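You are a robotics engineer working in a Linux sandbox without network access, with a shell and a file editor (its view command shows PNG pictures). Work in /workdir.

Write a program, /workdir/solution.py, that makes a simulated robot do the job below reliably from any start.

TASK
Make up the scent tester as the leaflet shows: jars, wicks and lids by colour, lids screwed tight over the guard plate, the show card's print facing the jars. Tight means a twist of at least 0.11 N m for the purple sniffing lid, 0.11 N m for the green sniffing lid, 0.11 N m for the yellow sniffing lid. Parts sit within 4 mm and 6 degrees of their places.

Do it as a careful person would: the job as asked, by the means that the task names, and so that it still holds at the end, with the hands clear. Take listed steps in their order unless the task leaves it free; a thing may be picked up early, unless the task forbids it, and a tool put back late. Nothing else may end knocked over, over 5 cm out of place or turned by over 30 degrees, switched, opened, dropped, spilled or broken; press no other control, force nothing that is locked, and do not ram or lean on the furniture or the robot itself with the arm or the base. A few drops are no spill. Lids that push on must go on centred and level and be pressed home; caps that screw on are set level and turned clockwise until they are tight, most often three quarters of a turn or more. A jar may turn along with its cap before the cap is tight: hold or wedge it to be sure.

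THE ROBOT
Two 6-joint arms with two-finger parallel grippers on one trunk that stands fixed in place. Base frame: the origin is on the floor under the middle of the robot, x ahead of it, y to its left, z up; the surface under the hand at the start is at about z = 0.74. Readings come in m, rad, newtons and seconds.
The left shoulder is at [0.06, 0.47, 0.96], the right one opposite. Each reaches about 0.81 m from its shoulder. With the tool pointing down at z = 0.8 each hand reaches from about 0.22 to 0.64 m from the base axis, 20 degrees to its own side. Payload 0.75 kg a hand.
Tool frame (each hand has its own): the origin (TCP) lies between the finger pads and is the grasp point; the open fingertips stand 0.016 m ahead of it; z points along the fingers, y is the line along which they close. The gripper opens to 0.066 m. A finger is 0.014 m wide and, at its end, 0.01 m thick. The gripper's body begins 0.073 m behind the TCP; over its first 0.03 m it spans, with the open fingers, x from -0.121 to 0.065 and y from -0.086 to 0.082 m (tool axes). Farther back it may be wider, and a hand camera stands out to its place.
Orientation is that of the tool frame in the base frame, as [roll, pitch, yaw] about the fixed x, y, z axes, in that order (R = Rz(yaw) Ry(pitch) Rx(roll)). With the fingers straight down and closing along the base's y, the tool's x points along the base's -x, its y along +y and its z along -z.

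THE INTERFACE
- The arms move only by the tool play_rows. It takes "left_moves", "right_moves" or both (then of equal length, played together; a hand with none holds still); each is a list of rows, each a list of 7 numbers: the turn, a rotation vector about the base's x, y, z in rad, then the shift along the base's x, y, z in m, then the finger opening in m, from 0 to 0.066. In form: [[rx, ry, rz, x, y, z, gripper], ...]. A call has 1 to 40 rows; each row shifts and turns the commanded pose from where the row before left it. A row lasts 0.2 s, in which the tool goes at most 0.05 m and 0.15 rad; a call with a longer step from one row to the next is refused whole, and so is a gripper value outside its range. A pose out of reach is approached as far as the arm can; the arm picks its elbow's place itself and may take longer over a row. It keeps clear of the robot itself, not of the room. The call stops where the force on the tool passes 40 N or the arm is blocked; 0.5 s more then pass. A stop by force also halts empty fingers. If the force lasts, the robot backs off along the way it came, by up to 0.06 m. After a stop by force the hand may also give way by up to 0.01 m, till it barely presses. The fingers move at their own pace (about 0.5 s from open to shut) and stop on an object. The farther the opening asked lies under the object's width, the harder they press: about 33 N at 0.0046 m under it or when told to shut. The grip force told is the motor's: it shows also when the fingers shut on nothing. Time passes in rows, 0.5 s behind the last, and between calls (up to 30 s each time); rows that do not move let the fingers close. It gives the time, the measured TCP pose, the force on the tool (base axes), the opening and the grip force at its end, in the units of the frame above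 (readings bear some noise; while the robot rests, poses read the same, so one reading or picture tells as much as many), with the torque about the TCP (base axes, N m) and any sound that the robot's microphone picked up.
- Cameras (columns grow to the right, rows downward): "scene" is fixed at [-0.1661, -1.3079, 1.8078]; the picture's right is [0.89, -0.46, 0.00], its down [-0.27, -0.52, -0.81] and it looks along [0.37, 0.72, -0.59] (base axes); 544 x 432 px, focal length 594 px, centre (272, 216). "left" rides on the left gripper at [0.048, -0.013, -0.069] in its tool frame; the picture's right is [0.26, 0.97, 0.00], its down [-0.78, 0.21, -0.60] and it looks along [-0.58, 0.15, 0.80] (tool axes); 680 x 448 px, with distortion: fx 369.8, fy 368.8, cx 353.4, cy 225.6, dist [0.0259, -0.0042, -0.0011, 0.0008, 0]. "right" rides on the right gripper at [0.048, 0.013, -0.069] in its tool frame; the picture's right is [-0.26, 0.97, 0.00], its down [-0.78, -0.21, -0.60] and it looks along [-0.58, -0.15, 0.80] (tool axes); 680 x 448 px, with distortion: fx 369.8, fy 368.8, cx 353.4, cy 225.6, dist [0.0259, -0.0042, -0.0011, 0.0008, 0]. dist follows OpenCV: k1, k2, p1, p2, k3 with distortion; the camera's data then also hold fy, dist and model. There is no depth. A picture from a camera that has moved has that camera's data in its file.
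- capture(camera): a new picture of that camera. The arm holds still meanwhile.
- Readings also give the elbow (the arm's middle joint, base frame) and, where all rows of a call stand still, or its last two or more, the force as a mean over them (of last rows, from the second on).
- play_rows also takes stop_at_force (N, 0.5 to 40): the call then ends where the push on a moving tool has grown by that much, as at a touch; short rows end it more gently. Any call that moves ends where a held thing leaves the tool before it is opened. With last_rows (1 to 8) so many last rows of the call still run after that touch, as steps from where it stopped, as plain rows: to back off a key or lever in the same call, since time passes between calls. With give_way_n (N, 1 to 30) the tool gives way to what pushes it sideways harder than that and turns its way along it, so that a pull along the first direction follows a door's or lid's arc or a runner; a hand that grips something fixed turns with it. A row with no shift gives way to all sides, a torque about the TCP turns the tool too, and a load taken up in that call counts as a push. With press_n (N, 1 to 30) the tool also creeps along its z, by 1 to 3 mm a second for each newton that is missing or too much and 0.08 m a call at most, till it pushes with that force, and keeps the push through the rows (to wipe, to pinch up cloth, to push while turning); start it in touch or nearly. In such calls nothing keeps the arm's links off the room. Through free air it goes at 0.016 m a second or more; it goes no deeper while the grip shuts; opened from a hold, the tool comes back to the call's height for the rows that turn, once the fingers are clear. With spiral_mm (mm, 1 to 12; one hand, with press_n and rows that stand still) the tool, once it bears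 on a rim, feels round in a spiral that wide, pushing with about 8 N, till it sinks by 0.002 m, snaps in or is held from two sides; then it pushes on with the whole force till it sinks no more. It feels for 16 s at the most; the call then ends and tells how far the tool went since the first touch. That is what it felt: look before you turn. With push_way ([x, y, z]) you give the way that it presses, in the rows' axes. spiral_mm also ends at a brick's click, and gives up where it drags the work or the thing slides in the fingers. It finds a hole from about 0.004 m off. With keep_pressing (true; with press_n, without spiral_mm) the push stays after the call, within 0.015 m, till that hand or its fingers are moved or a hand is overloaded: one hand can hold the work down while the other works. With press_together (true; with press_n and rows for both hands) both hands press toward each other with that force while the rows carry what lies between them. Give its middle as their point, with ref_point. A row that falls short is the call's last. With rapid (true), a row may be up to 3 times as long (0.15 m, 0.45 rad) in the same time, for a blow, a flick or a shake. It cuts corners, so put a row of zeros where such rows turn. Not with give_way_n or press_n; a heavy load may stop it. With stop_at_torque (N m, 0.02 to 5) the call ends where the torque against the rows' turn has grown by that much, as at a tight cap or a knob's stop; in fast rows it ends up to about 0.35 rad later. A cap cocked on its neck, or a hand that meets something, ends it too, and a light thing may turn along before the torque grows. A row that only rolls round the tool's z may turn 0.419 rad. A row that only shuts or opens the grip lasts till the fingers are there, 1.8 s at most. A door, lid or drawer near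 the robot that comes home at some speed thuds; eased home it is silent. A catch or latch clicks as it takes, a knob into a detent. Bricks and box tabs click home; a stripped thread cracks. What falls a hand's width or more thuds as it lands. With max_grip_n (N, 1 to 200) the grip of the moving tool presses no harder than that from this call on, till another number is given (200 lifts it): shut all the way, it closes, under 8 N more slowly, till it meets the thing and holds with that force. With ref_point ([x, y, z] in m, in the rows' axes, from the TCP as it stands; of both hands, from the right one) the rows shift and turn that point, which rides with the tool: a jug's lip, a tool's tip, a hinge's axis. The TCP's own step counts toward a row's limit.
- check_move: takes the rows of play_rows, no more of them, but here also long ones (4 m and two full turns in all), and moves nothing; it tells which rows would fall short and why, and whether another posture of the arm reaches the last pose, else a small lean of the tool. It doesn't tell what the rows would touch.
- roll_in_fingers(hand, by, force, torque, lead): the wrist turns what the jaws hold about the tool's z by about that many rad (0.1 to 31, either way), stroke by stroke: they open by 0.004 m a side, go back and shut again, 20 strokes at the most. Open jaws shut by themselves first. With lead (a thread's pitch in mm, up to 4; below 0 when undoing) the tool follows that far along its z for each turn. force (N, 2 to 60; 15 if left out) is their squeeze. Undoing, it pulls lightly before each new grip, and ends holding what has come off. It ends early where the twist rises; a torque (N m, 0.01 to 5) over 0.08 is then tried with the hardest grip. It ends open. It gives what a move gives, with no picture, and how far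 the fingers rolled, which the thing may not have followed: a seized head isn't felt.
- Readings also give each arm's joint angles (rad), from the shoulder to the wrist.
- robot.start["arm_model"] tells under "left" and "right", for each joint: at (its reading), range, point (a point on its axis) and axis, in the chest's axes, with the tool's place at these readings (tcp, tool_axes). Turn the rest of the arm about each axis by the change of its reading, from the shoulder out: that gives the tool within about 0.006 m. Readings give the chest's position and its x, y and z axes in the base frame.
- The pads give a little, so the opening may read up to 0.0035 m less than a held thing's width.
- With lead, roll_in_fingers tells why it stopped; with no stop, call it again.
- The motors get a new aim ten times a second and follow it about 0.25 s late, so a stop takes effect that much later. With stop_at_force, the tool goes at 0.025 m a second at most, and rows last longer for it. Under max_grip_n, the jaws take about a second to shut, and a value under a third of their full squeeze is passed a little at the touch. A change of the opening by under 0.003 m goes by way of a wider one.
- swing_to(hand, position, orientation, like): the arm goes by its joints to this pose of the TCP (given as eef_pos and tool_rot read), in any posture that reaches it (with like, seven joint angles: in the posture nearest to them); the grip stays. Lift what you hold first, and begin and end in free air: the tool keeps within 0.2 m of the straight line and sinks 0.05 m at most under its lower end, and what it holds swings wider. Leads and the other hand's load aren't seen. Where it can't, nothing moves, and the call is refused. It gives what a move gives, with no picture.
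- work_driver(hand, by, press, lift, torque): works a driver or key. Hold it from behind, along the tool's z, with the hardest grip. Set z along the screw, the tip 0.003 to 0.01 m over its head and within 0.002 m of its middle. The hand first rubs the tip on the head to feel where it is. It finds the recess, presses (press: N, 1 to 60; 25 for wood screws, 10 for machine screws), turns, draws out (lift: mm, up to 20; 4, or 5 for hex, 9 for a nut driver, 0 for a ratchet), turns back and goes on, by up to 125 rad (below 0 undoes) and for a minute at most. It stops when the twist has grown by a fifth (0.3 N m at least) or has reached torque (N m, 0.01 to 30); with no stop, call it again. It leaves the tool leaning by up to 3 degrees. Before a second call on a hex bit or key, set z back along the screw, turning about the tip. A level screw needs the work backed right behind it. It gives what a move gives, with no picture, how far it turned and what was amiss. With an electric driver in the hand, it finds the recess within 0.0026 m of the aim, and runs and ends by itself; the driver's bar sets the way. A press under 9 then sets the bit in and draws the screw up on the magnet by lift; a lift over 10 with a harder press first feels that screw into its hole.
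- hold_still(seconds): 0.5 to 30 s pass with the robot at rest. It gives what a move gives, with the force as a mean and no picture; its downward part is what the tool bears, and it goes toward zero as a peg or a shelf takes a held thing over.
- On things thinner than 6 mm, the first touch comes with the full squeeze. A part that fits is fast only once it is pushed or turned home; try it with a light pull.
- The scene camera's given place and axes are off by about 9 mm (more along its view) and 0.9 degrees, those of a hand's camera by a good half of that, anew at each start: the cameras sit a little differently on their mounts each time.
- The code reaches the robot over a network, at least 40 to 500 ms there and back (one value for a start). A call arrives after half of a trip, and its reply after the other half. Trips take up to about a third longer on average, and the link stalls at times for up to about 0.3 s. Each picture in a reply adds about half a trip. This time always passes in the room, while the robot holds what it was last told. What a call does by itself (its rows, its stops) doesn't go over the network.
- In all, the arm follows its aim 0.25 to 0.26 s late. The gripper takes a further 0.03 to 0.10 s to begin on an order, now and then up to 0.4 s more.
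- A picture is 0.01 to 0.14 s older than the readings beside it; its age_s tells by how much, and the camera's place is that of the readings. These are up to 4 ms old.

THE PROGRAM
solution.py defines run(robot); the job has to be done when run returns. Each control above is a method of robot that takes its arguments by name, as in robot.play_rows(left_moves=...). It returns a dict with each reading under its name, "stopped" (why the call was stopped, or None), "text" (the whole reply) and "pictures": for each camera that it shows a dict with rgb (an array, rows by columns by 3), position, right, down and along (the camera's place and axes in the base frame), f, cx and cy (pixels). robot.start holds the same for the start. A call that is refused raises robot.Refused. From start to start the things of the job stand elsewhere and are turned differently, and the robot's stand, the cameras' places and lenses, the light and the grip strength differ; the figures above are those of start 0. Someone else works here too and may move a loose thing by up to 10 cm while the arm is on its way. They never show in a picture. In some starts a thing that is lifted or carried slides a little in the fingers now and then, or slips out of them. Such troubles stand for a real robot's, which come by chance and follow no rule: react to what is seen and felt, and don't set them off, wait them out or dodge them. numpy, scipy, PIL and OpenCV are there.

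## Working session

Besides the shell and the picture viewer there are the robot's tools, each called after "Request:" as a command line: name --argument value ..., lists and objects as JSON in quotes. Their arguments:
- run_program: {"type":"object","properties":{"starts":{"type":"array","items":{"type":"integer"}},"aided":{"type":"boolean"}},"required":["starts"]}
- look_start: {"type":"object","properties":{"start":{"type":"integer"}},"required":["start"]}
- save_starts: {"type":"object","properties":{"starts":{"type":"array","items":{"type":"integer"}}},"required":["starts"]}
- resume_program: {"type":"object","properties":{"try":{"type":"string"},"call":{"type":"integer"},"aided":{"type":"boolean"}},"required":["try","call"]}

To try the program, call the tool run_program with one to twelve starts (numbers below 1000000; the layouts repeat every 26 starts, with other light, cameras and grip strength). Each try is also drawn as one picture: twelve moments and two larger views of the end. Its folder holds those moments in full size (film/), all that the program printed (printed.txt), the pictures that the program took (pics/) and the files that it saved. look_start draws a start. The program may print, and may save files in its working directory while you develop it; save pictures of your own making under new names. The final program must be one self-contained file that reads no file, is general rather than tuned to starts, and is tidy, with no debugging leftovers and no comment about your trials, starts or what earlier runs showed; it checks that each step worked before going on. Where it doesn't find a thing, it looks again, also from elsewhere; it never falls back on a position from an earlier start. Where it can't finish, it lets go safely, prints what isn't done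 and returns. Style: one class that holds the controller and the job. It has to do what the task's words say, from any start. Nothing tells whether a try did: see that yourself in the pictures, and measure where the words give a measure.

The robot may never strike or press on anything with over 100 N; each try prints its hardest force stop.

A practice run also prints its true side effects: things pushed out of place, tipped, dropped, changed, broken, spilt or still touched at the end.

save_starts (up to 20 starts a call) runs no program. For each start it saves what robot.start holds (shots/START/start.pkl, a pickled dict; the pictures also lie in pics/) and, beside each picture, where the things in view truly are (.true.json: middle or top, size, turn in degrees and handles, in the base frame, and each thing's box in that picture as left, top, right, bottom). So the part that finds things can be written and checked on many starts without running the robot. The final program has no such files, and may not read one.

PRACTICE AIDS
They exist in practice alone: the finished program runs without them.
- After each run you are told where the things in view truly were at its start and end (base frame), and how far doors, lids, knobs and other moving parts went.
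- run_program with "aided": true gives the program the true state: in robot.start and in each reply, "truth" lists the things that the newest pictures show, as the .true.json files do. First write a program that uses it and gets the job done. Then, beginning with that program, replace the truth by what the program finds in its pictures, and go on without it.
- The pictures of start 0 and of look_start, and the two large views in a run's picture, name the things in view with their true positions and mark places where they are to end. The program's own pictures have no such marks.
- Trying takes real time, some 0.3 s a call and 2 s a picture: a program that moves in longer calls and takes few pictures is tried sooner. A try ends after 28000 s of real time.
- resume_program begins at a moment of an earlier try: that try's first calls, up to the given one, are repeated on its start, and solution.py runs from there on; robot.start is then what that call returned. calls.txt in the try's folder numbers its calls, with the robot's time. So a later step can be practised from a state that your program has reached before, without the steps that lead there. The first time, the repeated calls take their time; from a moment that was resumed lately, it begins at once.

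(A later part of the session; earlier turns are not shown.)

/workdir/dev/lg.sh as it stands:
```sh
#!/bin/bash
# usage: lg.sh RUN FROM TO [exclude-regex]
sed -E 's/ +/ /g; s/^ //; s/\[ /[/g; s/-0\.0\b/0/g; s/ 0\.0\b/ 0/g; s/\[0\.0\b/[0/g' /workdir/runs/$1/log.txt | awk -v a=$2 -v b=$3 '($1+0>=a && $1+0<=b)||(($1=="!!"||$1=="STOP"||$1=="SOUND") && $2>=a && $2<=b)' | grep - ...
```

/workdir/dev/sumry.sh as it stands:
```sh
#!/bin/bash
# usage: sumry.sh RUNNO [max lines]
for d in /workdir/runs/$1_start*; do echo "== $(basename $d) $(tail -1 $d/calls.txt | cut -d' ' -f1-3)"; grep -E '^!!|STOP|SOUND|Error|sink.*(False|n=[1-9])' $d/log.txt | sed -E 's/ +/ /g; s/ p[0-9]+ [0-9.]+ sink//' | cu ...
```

Request:
run_program --starts '[3,6,7,9,10,11,12,13,14,16,18,19]' --aided true

```text
start 3: the program ran to its end; ended at 1344 s after 594 calls; force stops 0; side effects: none; picture: runs/025_start3/film.png
truly, at the start (base frame, m): tester base middle [0.435, -0.055, 0.754], turned 44.0 degrees; purple scent jar middle [0.56, 0.102, 0.77], turned -172.0 degrees; purple scent wick middle [0.627, 0.119, 0.762], turned 113.0 degrees; green scent jar middle [0.457, 0.204, 0.77], turned -38.0 degrees; green scent wick middle [0.685, 0.121, 0.762], turned 148.0 degrees; yellow scent jar middle [0.445, 0.121, 0.77], turned 160.0 degrees; yellow scent wick middle [0.512, 0.181, 0.762], turned 80.0 degrees; guard plate middle [0.65, -0.077, 0.747], turned -102.0 degrees; teal show card middle [0.637, -0.31, 0.801], turned -90.0 degrees; purple sniffing lid middle [0.352, -0.273, 0.748], turned 137.0 degrees; green sniffing lid middle [0.564, -0.243, 0.748], turned -38.0 degrees; yellow sniffing lid middle [0.47, -0.256, 0.748], turned 170.0 degrees; small left-foot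 grey bear slipper middle [0.387, 0.411, 0.773], turned -88.0 degrees; grey size ticket middle [0.577, 0.405, 0.767], turned -90.0 degrees; small right-foot purple rabbit slipper middle [0.388, 0.508, 0.768], turned 85.0 degrees; pink size ticket middle [0.613, 0.405, 0.767], turned -90.0 degrees
truly, at the end (base frame, m): tester base middle [0.435, -0.055, 0.754], turned 44.0 degrees; purple scent jar middle [0.395, -0.108, 0.782], turned 133.0 degrees; green scent jar middle [0.442, -0.062, 0.782], turned -135.0 degrees; yellow scent jar middle [0.489, -0.016, 0.782], turned 133.0 degrees; guard plate middle [0.44, -0.063, 0.792], turned -135.0 degrees; teal show card middle [0.394, -0.014, 0.807], turned 44.0 degrees; purple sniffing lid middle [0.395, -0.108, 0.809], turned 166.0 degrees; green sniffing lid middle [0.442, -0.062, 0.809], turned -11.0 degrees; yellow sniffing lid middle [0.489, -0.016, 0.809], turned 141.0 degrees; small left-foot grey bear slipper middle [0.387, 0.411, 0.773], turned -88.0 degrees; small right-foot purple rabbit slipper middle [0.388, 0.508, 0.768], turned 85.0 degrees; purple size ticket middle [0.541, 0.405, 0.767], turned -90.0 degrees; deep shelf board middle [0.396, -0.688, 0.753], turned -90.0 degrees; grey size ticket middle [0.577, 0.405, 0.767], turned -90.0 degrees; ticket holder middle [0.595, 0.405, 0.75], turned -90.0 degrees; pink size ticket middle [0.613, 0.405, 0.767], turned -90.0 degrees
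Hitch: the plate won't go into its place.
The scent tester is made up.
594 calls 118 pics cpu 122

start 6: the program ran to its end; ended at 1241 s after 580 calls; force stops 0; side effects: none; picture: runs/025_start6/film.png
truly, at the start (base frame, m): tester base middle [0.471, -0.078, 0.754], turned -92.0 degrees; purple scent jar middle [0.626, 0.215, 0.77], turned 154.0 degrees; purple scent wick middle [0.491, 0.192, 0.762], turned -39.0 degrees; green scent jar middle [0.405, 0.068, 0.77], turned 178.0 degrees; green scent wick middle [0.541, 0.241, 0.762], turned 153.0 degrees; yellow scent jar middle [0.433, 0.142, 0.77], turned 7.0 degrees; yellow scent wick middle [0.543, 0.16, 0.762], turned 0.0 degrees; guard plate middle [0.604, -0.007, 0.747], turned -88.0 degrees; teal show card middle [0.575, -0.357, 0.801], turned -94.0 degrees; purple sniffing lid middle [0.437, -0.314, 0.748], turned 159.0 degrees; green sniffing lid middle [0.587, -0.221, 0.748], turned 105.0 degrees; yellow sniffing lid middle [0.393, -0.22, 0.748], turned -168.0 degrees; card holder middle [0.577, -0.357, 0.752], turned -94.0 degrees; small left-foot grey bear slipper middle [0.387, 0.411, 0.773], turned -88.0 degrees
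truly, at the end (base frame, m): tester base middle [0.471, -0.077, 0.754], turned -92.0 degrees; purple scent jar middle [0.463, -0.011, 0.782], turned 88.0 degrees; green scent jar middle [0.461, -0.077, 0.782], turned 177.0 degrees; yellow scent jar middle [0.459, -0.143, 0.782], turned 87.0 degrees; guard plate middle [0.461, -0.078, 0.792], turned -92.0 degrees; teal show card middle [0.532, -0.079, 0.807], turned -92.0 degrees; purple sniffing lid middle [0.463, -0.011, 0.809], turned -111.0 degrees; green sniffing lid middle [0.461, -0.077, 0.809], turned -150.0 degrees; yellow sniffing lid middle [0.459, -0.143, 0.809], turned -152.0 degrees; deep shelf board middle [0.397, -0.688, 0.753], turned -90.0 degrees; card holder middle [0.576, -0.357, 0.752], turned -95.0 degrees
Hitch: the purple jar isn't where it was.
Hitch: the yellow jar has slipped from the fingers.
The scent tester is made up.
580 calls 134 pics cpu 146

start 7: the program ran to its end; ended at 1076 s after 540 calls; force stops 0; side effects: none; picture: runs/025_start7/film.png
truly, at the start (base frame, m): tester base middle [0.438, -0.029, 0.754], turned 136.0 degrees; purple scent jar middle [0.641, 0.184, 0.77], turned 30.0 degrees; purple scent wick middle [0.651, 0.266, 0.762], turned 134.0 degrees; green scent jar middle [0.396, 0.13, 0.77], turned 175.0 degrees; green scent wick middle [0.51, 0.161, 0.762], turned 42.0 degrees; yellow scent jar middle [0.429, 0.205, 0.77], turned 98.0 degrees; yellow scent wick middle [0.45, 0.265, 0.762], turned 0.0 degrees; guard plate middle [0.598, 0.017, 0.747], turned -92.0 degrees; teal show card middle [0.617, -0.267, 0.801], turned -98.0 degrees; purple sniffing lid middle [0.437, -0.316, 0.748], turned 14.0 degrees; green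 sniffing lid middle [0.49, -0.218, 0.748], turned 134.0 degrees; yellow sniffing lid middle [0.403, -0.219, 0.748], turned 120.0 degrees; card holder middle [0.619, -0.268, 0.752], turned -98.0 degrees; small left-foot grey bear slipper middle [0.387, 0.461, 0.773], turned -88.0 degrees
truly, at the end (base frame, m): tester base middle [0.438, -0.029, 0.754], turned 136.0 degrees; purple scent jar middle [0.492, -0.068, 0.782], turned 46.0 degrees; green scent jar middle [0.445, -0.022, 0.782], turned 136.0 degrees; yellow scent jar middle [0.398, 0.024, 0.782], turned 44.0 degrees; guard plate middle [0.446, -0.022, 0.792], turned -44.0 degrees; teal show card middle [0.395, -0.072, 0.807], turned 136.0 degrees; purple sniffing lid middle [0.492, -0.068, 0.809], turned 60.0 degrees; green sniffing lid middle [0.445, -0.022, 0.809], turned 165.0 degrees; yellow sniffing lid middle [0.398, 0.024, 0.809], turned 167.0 degrees; small left-foot grey bear slipper middle [0.387, 0.461, 0.773], turned -88.0 degrees; small right-foot purple rabbit slipper middle [0.388, 0.558, 0.768], turned 85.0 degrees; deep shelf board middle [0.396, -0.638, 0.753], turned -90.0 degrees; purple size ticket middle [0.541, 0.455, 0.767], turned -90.0 degrees; grey size ticket middle [0.577, 0.455, 0.767], turned -90.0 degrees; ticket holder middle [0.595, 0.455, 0.75], turned -90.0 degrees; pink size ticket middle [0.613, 0.455, 0.767], turned -90.0 degrees
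Hitch: the purple wick won't go into its place.
The scent tester is made up.
540 calls 119 pics cpu 122

start 9: the program ran to its end; ended at 1203 s after 539 calls; force stops 0; side effects: none; picture: runs/025_start9/film.png
truly, at the start (base frame, m): tester base middle [0.463, -0.105, 0.754], turned -87.0 degrees; purple scent jar middle [0.657, 0.143, 0.77], turned 114.0 degrees; purple scent wick middle [0.447, 0.181, 0.762], turned -66.0 degrees; green scent jar middle [0.391, 0.062, 0.77], turned -133.0 degrees; green scent wick middle [0.538, 0.133, 0.762], turned 50.0 degrees; yellow scent jar middle [0.478, 0.072, 0.77], turned -104.0 degrees; yellow scent wick middle [0.333, 0.186, 0.762], turned 117.0 degrees; guard plate middle [0.626, -0.019, 0.747], turned 100.0 degrees; teal show card middle [0.626, -0.229, 0.801], turned -77.0 degrees; purple sniffing lid middle [0.428, -0.255, 0.748], turned 22.0 degrees; green sniffing lid middle [0.509, -0.322, 0.748], turned -39.0 degrees; yellow sniffing lid middle [0.352, -0.172, 0.748], turned -100.0 degrees; card holder middle [0.627, -0.229, 0.752], turned -77.0 degrees
truly, at the end (base frame, m): tester base middle [0.463, -0.105, 0.754], turned -87.0 degrees; purple scent jar middle [0.449, -0.04, 0.782], turned 92.0 degrees; green scent jar middle [0.453, -0.106, 0.782], turned -88.0 degrees; yellow scent jar middle [0.457, -0.172, 0.782], turned -178.0 degrees; guard plate middle [0.453, -0.106, 0.792], turned 93.0 degrees; teal show card middle [0.523, -0.101, 0.807], turned -87.0 degrees; purple sniffing lid middle [0.449, -0.04, 0.809], turned 50.0 degrees; green sniffing lid middle [0.453, -0.106, 0.809], turned 18.0 degrees; yellow sniffing lid middle [0.457, -0.172, 0.809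], turned -104.0 degrees; small left-foot grey bear slipper middle [0.387, 0.411, 0.773], turned -88.0 degrees; small right-foot purple rabbit slipper middle [0.387, 0.508, 0.768], turned 85.0 degrees; deep shelf board middle [0.397, -0.688, 0.753], turned -90.0 degrees; ticket holder middle [0.595, 0.405, 0.75], turned -90.0 degrees; pink size ticket middle [0.613, 0.405, 0.767], turned -90.0 degrees
Hitch: the purple lid won't go into its place.
The scent tester is made up.
539 calls 121 pics cpu 130

start 10: the program ran to its end; ended at 1042 s after 561 calls; force stops 0; side effects: none; picture: runs/025_start10/film.png
truly, at the start (base frame, m): tester base middle [0.403, -0.053, 0.754], turned 63.0 degrees; purple scent jar middle [0.602, 0.156, 0.77], turned -66.0 degrees; purple scent wick middle [0.64, 0.237, 0.762], turned -32.0 degrees; green scent jar middle [0.389, 0.142, 0.77], turned 106.0 degrees; green scent wick middle [0.444, 0.292, 0.762], turned 72.0 degrees; yellow scent jar middle [0.517, 0.108, 0.77], turned -162.0 degrees; yellow scent wick middle [0.489, 0.271, 0.762], turned 40.0 degrees; guard plate middle [0.604, 0.001, 0.747], turned 79.0 degrees; teal show card middle [0.59, -0.225, 0.801], turned -91.0 degrees; purple sniffing lid middle [0.467, -0.315, 0.748], turned -156.0 degrees; green sniffing lid middle [0.51, -0.23, 0.748], turned 122.0 degrees; yellow sniffing lid middle [0.433, -0.233, 0.748], turned -62.0 degrees; card holder middle [0.591, -0.225, 0.752], turned -91.0 degrees
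truly, at the end (base frame, m): tester base middle [0.403, -0.053, 0.754], turned 64.0 degrees; purple scent jar middle [0.383, -0.116, 0.782], turned -27.0 degrees; yellow scent jar middle [0.441, 0.002, 0.782], turned -118.0 degrees; guard plate middle [0.411, -0.058, 0.792], turned 63.0 degrees; teal show card middle [0.351, -0.026, 0.807], turned 64.0 degrees; purple sniffing lid middle [0.383, -0.116, 0.809], turned -158.0 degrees; green sniffing lid middle [0.412, -0.057, 0.809], turned -168.0 degrees; yellow sniffing lid middle [0.441, 0.002, 0.809], turned -94.0 degrees; deep shelf board middle [0.396, -0.638, 0.753], turned -90.0 degrees; shallow shelf board middle [0.531, -0.638, 0.753], turned -90.0 degrees; ticket holder middle [0.595, 0.455, 0.75], turned -90.0 degrees; pink size ticket middle [0.613, 0.455, 0.767], turned -90.0 degrees
The scent tester is made up.
561 calls 120 pics cpu 125

start 11: the program ran to its end; ended at 1334 s after 579 calls; force stops 0; side effects: none; picture: runs/025_start11/film.png
truly, at the start (base frame, m): tester base middle [0.447, -0.051, 0.754], turned -71.0 degrees; purple scent jar middle [0.591, 0.053, 0.77], turned -100.0 degrees; purple scent wick middle [0.629, 0.174, 0.762], turned 122.0 degrees; green scent jar middle [0.376, 0.132, 0.77], turned -18.0 degrees; green scent wick middle [0.7, 0.133, 0.762], turned -96.0 degrees; yellow scent jar middle [0.495, 0.163, 0.77], turned 152.0 degrees; yellow scent wick middle [0.485, 0.1, 0.762], turned 166.0 degrees; guard plate middle [0.592, -0.087, 0.747], turned -96.0 degrees; teal show card middle [0.571, -0.312, 0.801], turned -98.0 degrees; purple sniffing lid middle [0.436, -0.282, 0.748], turned -139.0 degrees; green sniffing lid middle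 [0.488, -0.208, 0.748], turned -163.0 degrees; yellow sniffing lid middle [0.352, -0.281, 0.748], turned -44.0 degrees; small left-foot grey bear slipper middle [0.387, 0.411, 0.773], turned -88.0 degrees; card holder middle [0.573, -0.313, 0.752], turned -98.0 degrees
truly, at the end (base frame, m): tester base middle [0.447, -0.051, 0.754], turned -71.0 degrees; purple scent wick middle [0.629, 0.174, 0.762], turned 122.0 degrees; green scent jar middle [0.437, -0.051, 0.796], turned 34.0 degrees; green scent wick middle [0.7, 0.133, 0.762], turned -96.0 degrees; yellow scent jar middle [0.495, 0.163, 0.77], turned 152.0 degrees; yellow scent wick middle [0.485, 0.1, 0.762], turned 166.0 degrees; guard plate middle [0.592, -0.087, 0.747], turned -96.0 degrees; teal show card middle [0.571, -0.312, 0.801], turned -98.0 degrees; purple sniffing lid middle [0.436, -0.282, 0.748], turned -139.0 degrees; green sniffing lid middle [0.488, -0.208, 0.748], turned -163.0 degrees; yellow sniffing lid middle [0.352, -0.281, 0.748], turned -44.0 degrees; small left-foot grey bear slipper middle [0.387, 0.411, 0.773], turned -88.0 degrees; small right-foot purple rabbit slipper middle [0.388, 0.508, 0.768], turned 85.0 degrees; purple size ticket middle [0.541, 0.405, 0.767], turned -90.0 degrees; deep shelf board middle [0.396, -0.688, 0.753], turned -90.0 degrees; grey size ticket middle [0.577, 0.405, 0.767], turned -90.0 degrees
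Hitch: the green jar has slipped from the fingers.
Hitch: the green jar is nowhere to be seen.
Hitch: the green jar is nowhere to be seen.
Hitch: no way was found to take the green jar to its place.
Hitch: the green jar is nowhere to be seen.
Hitch: the green jar is nowhere to be seen.
Hitch: the green jar is nowhere to be seen.
Hitch: the green jar is nowhere to be seen.
Hitch: the green jar is nowhere to be seen.
Hitch: the green jar is nowhere to be seen.
Not done: green jar, yellow jar, purple wick, green wick, yellow wick, plate, purple lid, green lid, yellow lid, card.
579 calls 249 pics cpu 301

start 12: the program ran to its end; ended at 662 s after 293 calls; force stops 0; side effects: scent guard is still touched; picture: runs/025_start12/film.png
truly, at the start (base frame, m): tester base middle [0.48, -0.02, 0.754], turned -90.0 degrees; purple scent jar middle [0.622, 0.124, 0.77], turned -18.0 degrees; purple scent wick middle [0.565, 0.198, 0.762], turned -21.0 degrees; green scent jar middle [0.372, 0.12, 0.77], turned -150.0 degrees; green scent wick middle [0.546, 0.25, 0.762], turned -68.0 degrees; yellow scent jar middle [0.504, 0.166, 0.77], turned 167.0 degrees; yellow scent wick middle [0.392, 0.206, 0.762], turned -21.0 degrees; guard plate middle [0.615, -0.016, 0.747], turned -80.0 degrees; teal show card middle [0.588, -0.24, 0.801], turned -78.0 degrees; purple sniffing lid middle [0.46, -0.261, 0.748], turned 29.0 degrees; green sniffing lid middle [0.464, -0.175, 0.748], turned 110.0 degrees; yellow sniffing lid middle [0.381, -0.253, 0.748], turned 148.0 degrees; card holder middle [0.589, -0.24, 0.752], turned -78.0 degrees; small left-foot grey bear slipper middle [0.387, 0.461, 0.773], turned -88.0 degrees
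truly, at the end (base frame, m): tester base middle [0.48, -0.02, 0.754], turned -90.0 degrees; purple scent jar middle [0.47, 0.046, 0.782], turned 0.0 degrees; purple scent wick middle [0.471, 0.047, 0.788], turned -47.0 degrees; green scent jar middle [0.471, -0.02, 0.782], turned 90.0 degrees; green scent wick middle [0.471, -0.02, 0.788], turned -136.0 degrees; yellow scent jar middle [0.471, -0.086, 0.782], turned 90.0 degrees; yellow scent wick middle [0.472, -0.087, 0.788], turned -123.0 degrees; guard plate middle [0.313, 0.397, 0.976], turned 0.0 degrees; teal show card middle [0.588, -0.24, 0.801], turned -78.0 degrees; purple sniffing lid middle [0.46, -0.261, 0.748], turned 29.0 degrees; green sniffing lid middle [0.464, -0.175, 0.748], turned 110.0 degrees; yellow sniffing lid middle [0.381, -0.253, 0.748], turned 148.0 degrees; small left-foot grey bear slipper middle [0.387, 0.461, 0.773], turned -88.0 degrees; small right-foot purple rabbit slipper middle [0.387, 0.558, 0.768], turned 85.0 degrees; deep shelf board middle [0.396, -0.638, 0.753], turned -90.0 degrees; purple size ticket middle [0.541, 0.455, 0.767], turned -90.0 degrees
Hitch: no way was found to take the plate to its place.
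Hitch: no way was found to take the plate to its place.
Hitch: no way was found to take the plate to its place.
Hitch: no way was found to take the plate to its place.
Hitch: no way was found to take the plate to its place.
Hitch: no way was found to take the plate to its place.
Hitch: no way was found to take the plate to its place.
Hitch: no way was found to take the plate to its place.
Hitch: no way was found to take the plate to its place.
Hitch: no way was found to take the plate to its place.
Hitch: there is no room to set the plate down.
Hitch: there is no room to set the plate down.
Hitch: there is no room to set the plate down.
Not done: plate, purple lid, green lid, yellow lid, card.
293 calls 104 pics cpu 166

start 13: the program ran to its end; ended at 1158 s after 558 calls; force stops 0; side effects: none; picture: runs/025_start13/film.png
truly, at the start (base frame, m): tester base middle [0.467, -0.014, 0.754], turned -88.0 degrees; purple scent jar middle [0.631, 0.146, 0.77], turned 120.0 degrees; purple scent wick middle [0.437, 0.153, 0.762], turned 35.0 degrees; green scent jar middle [0.337, 0.133, 0.77], turned 35.0 degrees; green scent wick middle [0.496, 0.266, 0.762], turned -87.0 degrees; yellow scent jar middle [0.535, 0.154, 0.77], turned -55.0 degrees; yellow scent wick middle [0.45, 0.233, 0.762], turned -43.0 degrees; guard plate middle [0.617, -0.017, 0.747], turned -82.0 degrees; teal show card middle [0.564, -0.302, 0.801], turned -99.0 degrees; purple sniffing lid middle [0.47, -0.242, 0.748], turned -44.0 degrees; green sniffing lid middle [0.468, -0.166, 0.748], turned 23.0 degrees; yellow sniffing lid middle [0.382, -0.224, 0.748], turned 41.0 degrees; card holder middle [0.565, -0.302, 0.752], turned -99.0 degrees; small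 left-foot grey bear slipper middle [0.387, 0.461, 0.773], turned -88.0 degrees
truly, at the end (base frame, m): tester base middle [0.467, -0.014, 0.754], turned -88.0 degrees; purple scent jar middle [0.455, 0.051, 0.782], turned 92.0 degrees; green scent jar middle [0.457, -0.015, 0.782], turned 1.0 degrees; yellow scent jar middle [0.46, -0.08, 0.782], turned -89.0 degrees; guard plate middle [0.457, -0.015, 0.792], turned -88.0 degrees; teal show card middle [0.522, -0.012, 0.807], turned -88.0 degrees; purple sniffing lid middle [0.455, 0.051, 0.809], turned 54.0 degrees; green sniffing lid middle [0.457, -0.015, 0.809], turned -19.0 degrees; yellow sniffing lid middle [0.46, -0.08, 0.809], turned 38.0 degrees; small right-foot purple rabbit slipper middle [0.388, 0.558, 0.768], turned 85.0 degrees; deep shelf board middle [0.396, -0.638, 0.753], turned -90.0 degrees; grey size ticket middle [0.577, 0.455, 0.767], turned -90.0 degrees; card holder middle [0.564, -0.302, 0.752], turned -99.0 degrees; ticket holder middle [0.595, 0.455, 0.75], turned -90.0 degrees; shallow shelf board middle [0.531, -0.638, 0.753], turned -90.0 degrees; pink size ticket middle [0.613, 0.455, 0.767], turned -90.0 degrees
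Hitch: the purple jar isn't where it was.
The scent tester is made up.
558 calls 129 pics cpu 141

start 14: the program ran to its end; ended at 1168 s after 563 calls; force stops 0; side effects: none; picture: runs/025_start14/film.png
truly, at the start (base frame, m): tester base middle [0.481, -0.157, 0.754], turned 86.0 degrees; purple scent jar middle [0.542, 0.008, 0.77], turned 94.0 degrees; purple scent wick middle [0.405, 0.083, 0.762], turned 64.0 degrees; green scent jar middle [0.407, 0.018, 0.77], turned 136.0 degrees; green scent wick middle [0.637, 0.149, 0.762], turned -100.0 degrees; yellow scent jar middle [0.56, 0.09, 0.77], turned -76.0 degrees; yellow scent wick middle [0.531, 0.183, 0.762], turned 17.0 degrees; guard plate middle [0.63, -0.087, 0.747], turned -82.0 degrees; teal show card middle [0.64, -0.344, 0.801], turned -77.0 degrees; purple sniffing lid middle [0.411, -0.356, 0.748], turned 24.0 degrees; green sniffing lid middle [0.525, -0.342, 0.748], turned 32.0 degrees; yellow sniffing lid middle [0.361, -0.254, 0.748], turned -24.0 degrees; long carton tray middle [0.387, 0.7, 0.753], turned -90.0 degrees; small right-foot purple rabbit slipper middle [0.388, 0.458, 0.768], turned 85.0 degrees; card holder middle [0.641, -0.343, 0.752], turned -77.0 degrees; small left-foot grey bear slipper middle [0.387, 0.361, 0.773], turned -88.0 degrees
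truly, at the end (base frame, m): tester base middle [0.481, -0.157, 0.754], turned 86.0 degrees; yellow scent jar middle [0.496, -0.092, 0.782], turned -5.0 degrees; guard plate middle [0.491, -0.158, 0.792], turned -95.0 degrees; teal show card middle [0.424, -0.153, 0.807], turned 86.0 degrees; purple sniffing lid middle [0.486, -0.224, 0.809], turned 49.0 degrees; green sniffing lid middle [0.491, -0.158, 0.809], turned 112.0 degrees; yellow sniffing lid middle [0.496, -0.092, 0.809], turned 41.0 degrees; small right-foot purple rabbit slipper middle [0.388, 0.458, 0.768], turned 85.0 degrees; small left-foot grey bear slipper middle [0.387, 0.361, 0.773], turned -88.0 degrees; purple size ticket middle [0.541, 0.355, 0.767], turned -90.0 degrees; long carton tray middle [0.387, 0.7, 0.753], turned -90.0 degrees; grey size ticket middle [0.577, 0.355, 0.767], turned -90.0 degrees; deep shelf board middle [0.396, -0.738, 0.753], turned -90.0 degrees; ticket holder middle [0.595, 0.355, 0.75], turned -90.0 degrees
The scent tester is made up.
563 calls 122 pics cpu 133

start 16: the program ran to its end; ended at 1296 s after 618 calls; force stops 0; side effects: none; picture: runs/025_start16/film.png
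truly, at the start (base frame, m): tester base middle [0.451, -0.074, 0.754], turned 161.0 degrees; purple scent jar middle [0.564, 0.121, 0.77], turned 5.0 degrees; purple scent wick middle [0.412, 0.167, 0.762], turned -110.0 degrees; green scent jar middle [0.384, 0.076, 0.77], turned -167.0 degrees; green scent wick middle [0.664, 0.231, 0.762], turned -155.0 degrees; yellow scent jar middle [0.491, 0.133, 0.77], turned 127.0 degrees; yellow scent wick middle [0.417, 0.257, 0.762], turned -122.0 degrees; guard plate middle [0.61, -0.07, 0.747], turned -88.0 degrees; teal show card middle [0.576, -0.358, 0.801], turned -92.0 degrees; purple sniffing lid middle [0.456, -0.346, 0.748], turned 133.0 degrees; green sniffing lid middle [0.46, -0.234, 0.748], turned 92.0 degrees; yellow sniffing lid middle [0.393, -0.256, 0.748], turned -70.0 degrees; small left-foot grey bear slipper middle [0.387, 0.411, 0.773], turned -88.0 degrees; purple size ticket middle [0.541, 0.405, 0.767], turned -90.0 degrees
truly, at the end (base frame, m): tester base middle [0.451, -0.074, 0.754], turned 161.0 degrees; purple scent jar middle [0.517, -0.086, 0.782], turned -20.0 degrees; green scent jar middle [0.454, -0.064, 0.782], turned 160.0 degrees; yellow scent jar middle [0.392, -0.043, 0.782], turned 160.0 degrees; guard plate middle [0.453, -0.064, 0.792], turned 161.0 degrees; teal show card middle [0.431, -0.131, 0.807], turned 161.0 degrees; purple sniffing lid middle [0.517, -0.086, 0.809], turned 157.0 degrees; green sniffing lid middle [0.454, -0.064, 0.809], turned 111.0 degrees; yellow sniffing lid middle [0.392, -0.043, 0.809], turned -43.0 degrees; deep shelf board middle [0.396, -0.688, 0.753], turned -90.0 degrees; card holder middle [0.574, -0.358, 0.752], turned -92.0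 degrees; ticket holder middle [0.595, 0.405, 0.75], turned -90.0 degrees
The scent tester is made up.
618 calls 128 pics cpu 133

start 18: the program ran to its end; ended at 1146 s after 594 calls; force stops 0; side effects: none; picture: runs/025_start18/film.png
truly, at the start (base frame, m): tester base middle [0.481, -0.079, 0.754], turned 100.0 degrees; purple scent jar middle [0.631, 0.156, 0.77], turned 178.0 degrees; purple scent wick middle [0.467, 0.122, 0.762], turned 71.0 degrees; green scent jar middle [0.346, 0.032, 0.77], turned -136.0 degrees; green scent wick middle [0.475, 0.204, 0.762], turned 144.0 degrees; yellow scent jar middle [0.562, 0.065, 0.77], turned 179.0 degrees; yellow scent wick middle [0.523, 0.121, 0.762], turned -166.0 degrees; guard plate middle [0.626, -0.099, 0.747], turned -84.0 degrees; teal show card middle [0.584, -0.332, 0.801], turned -75.0 degrees; purple sniffing lid middle [0.382, -0.382, 0.748], turned -105.0 degrees; green sniffing lid middle [0.489, -0.279, 0.748], turned -32.0 degrees; yellow sniffing lid middle [0.346, -0.278, 0.748], turned -98.0 degrees; card holder middle [0.585, -0.332, 0.752], turned -75.0 degrees; small left-foot grey bear slipper middle [0.387, 0.411, 0.773], turned -88.0 degrees; tester leaflet middle [0.793, -0.075, 0.873], turned -86.0 degrees
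truly, at the end (base frame, m): tester base middle [0.481, -0.079, 0.754], turned 100.0 degrees; yellow scent jar middle [0.48, -0.013, 0.782], turned 99.0 degrees; guard plate middle [0.491, -0.077, 0.792], turned -80.0 degrees; teal show card middle [0.425, -0.089, 0.807], turned 100.0 degrees; purple sniffing lid middle [0.502, -0.143, 0.809], turned -62.0 degrees; green sniffing lid middle [0.491, -0.078, 0.809], turned 60.0 degrees; yellow sniffing lid middle [0.48, -0.013, 0.809], turned 34.0 degrees; deep shelf board middle [0.396, -0.688, 0.753], turned -90.0 degrees; card holder middle [0.584, -0.332, 0.752], turned -75.0 degrees
The scent tester is made up.
594 calls 122 pics cpu 139

start 19: the program ran to its end; ended at 1042 s after 556 calls; force stops 0; side effects: none; picture: runs/025_start19/film.png
truly, at the start (base frame, m): tester base middle [0.403, -0.055, 0.754], turned 85.0 degrees; purple scent jar middle [0.527, -0.086, 0.77], turned 107.0 degrees; purple scent wick middle [0.482, 0.132, 0.762], turned 71.0 degrees; green scent jar middle [0.35, 0.166, 0.77], turned -114.0 degrees; green scent wick middle [0.694, 0.2, 0.762], turned 42.0 degrees; yellow scent jar middle [0.544, 0.135, 0.77], turned -115.0 degrees; yellow scent wick middle [0.423, 0.127, 0.762], turned -140.0 degrees; guard plate middle [0.608, -0.054, 0.747], turned -92.0 degrees; teal show card middle [0.599, -0.295, 0.801], turned -90.0 degrees; purple sniffing lid middle [0.509, -0.336, 0.748], turned -150.0 degrees; green sniffing lid middle [0.527, -0.237, 0.748], turned -1.0 degrees; yellow sniffing lid middle [0.428, -0.261, 0.748], turned -17.0 degrees; small left-foot grey bear slipper middle [0.387, 0.411, 0.773], turned -88.0 degrees; purple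 size ticket middle [0.541, 0.405, 0.767], turned -90.0 degrees; grey size ticket middle [0.577, 0.405, 0.767], turned -90.0 degrees; pink size ticket middle [0.613, 0.405, 0.767], turned -90.0 degrees
truly, at the end (base frame, m): tester base middle [0.403, -0.055, 0.754], turned 85.0 degrees; purple scent jar middle [0.407, -0.122, 0.782], turned 174.0 degrees; guard plate middle [0.412, -0.057, 0.792], turned 84.0 degrees; teal show card middle [0.345, -0.05, 0.807], turned 84.0 degrees; purple sniffing lid middle [0.407, -0.122, 0.809], turned 122.0 degrees; green sniffing lid middle [0.413, -0.056, 0.809], turned 68.0 degrees; yellow sniffing lid middle [0.419, 0.01, 0.809], turned 19.0 degrees; small left-foot grey bear slipper middle [0.387, 0.411, 0.773], turned -88.0 degrees; small right-foot purple rabbit slipper middle [0.388, 0.508, 0.768], turned 85.0 degrees; purple size ticket middle [0.541, 0.405, 0.767], turned -90.0 degrees; deep shelf board middle [0.396, -0.688, 0.753], turned -90.0 degrees; grey size ticket middle [0.577, 0.405, 0.767], turned -90.0 degrees; ticket holder middle [0.595, 0.405, 0.75], turned -90.0 degrees; pink size ticket middle [0.613, 0.405, 0.767], turned -90.0 degrees
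The scent tester is made up.
556 calls 115 pics cpu 119
```

```bash
cd /workdir/dev; ./sumry.sh 025 30 | grep -vE 'True n=[12]|nowhere|no way|no room'; ./lg.sh 025_start11 85 112 | head -40; ./lg.sh 025_start12 195 232 'fingers' | head -30
```

```text
== 025_start10 561 1041.8 s
== 025_start11 579 1333.6 s
!! 89 p33 play the green jar has slipped from the fingers [green jar 0.93/112]
== 025_start12 293 661.8 s
== 025_start13 558 1157.8 s
!! 57 p25 sight the purple jar isn't where it was [purple jar 0.04/114][purple jar 0.39/95]
== 025_start14 563 1167.7 s
== 025_start16 618 1296.0 s
== 025_start18 594 1145.8 s
 382 green lid to -4 True n=3 (0.9 2.4 -0.4) (1.0 0.3 -0.6) (0.7 0.2 -0.9) (-1.4 -1.1 -6.3)
== 025_start19 556 1042.4 s
 354 green lid to -4 True n=3 (2.0 1.2 0.5) (1.0 1.9 0.2) (-0.6 1.2 -0.6) (-1.5 -1.0 -3.9)
== 025_start3 594 1344.1 s
 249 plate to -6 False n=3 (1.6 2.3 -1.4) (1.2 1.0 -1.5) (-0.4 -1.3 -1.9) (0.7 -0.1 -1.5)
!! 250 p69 advance the plate won't go into its place [base 1.00/28][plate 0.79/228]
== 025_start6 580 1240.8 s
!! 57 p25 sight the purple jar isn't where it was [purple jar 0.02/114][purple jar 0.98/115]
!! 120 p40 play the yellow jar has slipped from the fingers [yellow jar 0.99/98]
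== 025_start7 540 1075.9 s
 141 purple wick to -6 False n=3 (1.3 -1.8 -1.1) (-0.1 -0.0 1.3) (0.5 -0.6 2.1) (-0.6 0.5 1.6)
!! 142 p47 advance the purple wick won't go into its place [base 0.98/61][purple wick 1.00/36]
== 025_start9 539 1203.2 s
 274 purple lid to -4 False n=3 (1.2 0.4 0.4) (1.2 0.8 0.1) (-0.2 0.0 -0.6) (-0.3 0.0 -0.9)
!! 275 p81 advance the purple lid won't go into its place [base 1.00/91][purple lid 1.00/37]
85 p32 slide r[0.2 -0.2 0] t[-0.5 -0.3 0.3] Fz 3
85 p32 settle r[0.2 -0.2 0] t[-0.5 -0.4 -0.7]
86 p32 fingers 0 -> 39.2 22.7N
87 p32 slide r[-0.4 -0.4 -0.1] t[1.8 -0.6 2.3] Fz -6
88 p33 measure_held green jar share 0.93 met 104 n1 r[-0.1 0.1 -0.2] t[-0.2 -0.2 0.6]
88 p33 advance CK green jar done False cpu 77
88 p33 plan ======== green jar left cost 1.1 direct held
!! 89 play the green jar has slipped from the fingers [green jar 0.93/112]
91 p33 fingers 44.0 -> 43.2 0.1N
93 p33 fingers 66.0 -> 65.5 0.0N
93 p33 recover ok
94 p33 travel left r[0.2 0 -0.4] t[-1.3 0.8 0.5] q[1.04 0.32 1.32 -0.06 1.41 0.44]
96 p34 travel left r[0.3 -0.1 0] t[0.2 -0.1 -0.4] q[0.72 0.14 1.49 0.05 1.58 0.61]
98 p35 travel left r[-0.1 0 -0.1] t[1.0 0.1 0.5] q[0.67 0.48 1.10 0.01 1.42 -0.15]
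100 p36 travel left r[0 0 -0.1] t[-0.1 0.8 -0.1] q[0.75 0.72 0.67 -0.16 1.70 1.22]
102 p37 travel left r[0 0.1 0.1] t[-1.0 0.7 0.3] q[0.26 -0.54 2.21 -0.01 1.47 0.25]
103 p37 travel right r[0 -0.2 0.3] t[-0.6 1.2 0.5] q[0.90 0.10 1.64 -0.03 1.31 0.29]
105 p38 travel right r[-0.2 0.3 -0.1] t[-0.8 -0.7 -2.3] q[0.53 -0.00 1.70 0.03 1.54 0.40]
107 p39 travel right r[0.3 -0.1 -0.1] t[0.6 0.8 2.2] q[0.51 0.34 1.34 0.03 1.33 -0.33]
109 p40 travel right r[0 -0.1 -0.2] t[0.6 0.3 2.0] q[0.61 0.45 1.17 -0.14 1.47 1.09]
110 p41 locate_at_home green jar False share 0.26 met 90 n11
110 p41 locate green jar False 
111 p41 travel right r[-0.1 0.4 -0.1] t[-1.4 -1.6 -0.9] q[0.26 -0.54 2.20 -0.01 1.48 0.24]
112 p41 travel left r[0 0 -0.2] t[1.5 0.6 0.8] q[1.14 0.49 1.06 -0.09 1.53 0.88]
195 p63 sight base share 1.00 met 51 n1 r[0.1 0 0] t[-0.2 -0.3 -0.2]
195 p63 measure_held yellow wick share 1.00 met 38 n2 r[0.1 0.6 -0.1] t[0 0.1 0.1]
197 p63 settle r[0.5 0.2 -0.1] t[-0.4 -0.3 1.9]
198 p64 sight base share 0.97 met 58 n1 r[0 0 0] t[0.3 -0.2 -0.1]
198 p64 measure_held yellow wick share 1.00 met 37 n2 r[0 0.1 0] t[-0.2 0 0.2]
198 p64 settle r[0.4 0.2 -0.1] t[-0.2 -0.4 1.9]
199 p64 slide r[0.1 0.2 0.2] t[-0.2 0 0.5] Fz 1
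199 p64 sink yellow wick to -6 True n=0 (0.4 -0.1 -6.4)
200 p64 slide r[0.2 0.3 0.1] t[-0.8 0.6 -0.7] Fz 3
200 p64 sink yellow wick to -10 True n=0 (1.0 -0.7 -9.2)
201 p64 slide r[0 0.4 0.1] t[-0.9 0.6 -1.5] Fz 4
201 p64 sink yellow wick to -29 True n=0 (1.2 -0.6 -27.4)
201 p64 lower yellow wick True -0.4
206 p65 sight base share 0.96 met 54 n1 r[0 0 0] t[0 0.6 0]
206 p65 advance CK yellow wick done True cpu 98
206 p65 plan ======== plate left cost 8.7 table tilt 30 w 8 sq False
207 p65 travel left r[0 0.2 0.1] t[0 -2.2 2.6] q[0.58 0.97 0.98 0.31 0.56 -1.19]
208 p66 sight plate share 0.90 met 272 n1 r[-0.1 0.1 0.1] t[0.8 -1.3 0.9]
209 p66 slide r[-0.2 -0.2 0.3] t[1.4 -0.9 0.7] Fz 3
210 p66 settle r[0.3 0.7 0.3] t[-1.0 0.6 -1.9]
211 p67 sight plate share 0.81 met 127 n1 r[0 0.1 -0.1] t[0 -0.1 0.2]
212 p67 slide r[0.1 0.2 0.2] t[-0.3 -1.0 -0.8] Fz 4
215 p67 settle r[-0.2 0 -0.2] t[-0.6 -0.7 -2.5]
217 p67 slide r[-0.2 0 0] t[-0.3 -0.7 -0.9] Fz -5
218 p68 measure_held plate share 0.80 met 64 n28 r[-0.4 3.4 -0.9] t[-8.5 -2.2 -2.2]
218 p68 advance CK plate done False cpu 103
!! 218 plan no way was found to take the plate to its place [plate 0.57/105][plate 0.56/109]
219 p68 slide r[0.1 0 0.3] t[1.7 0.7 -0.7] Fz -6
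219 p68 recover ok
220 p68 travel left r[0.1 0.1 -0.2] t[-2.4 0.8 -1.1] q[0.26 -0.53 2.20 0.03 1.43 0.17]
```

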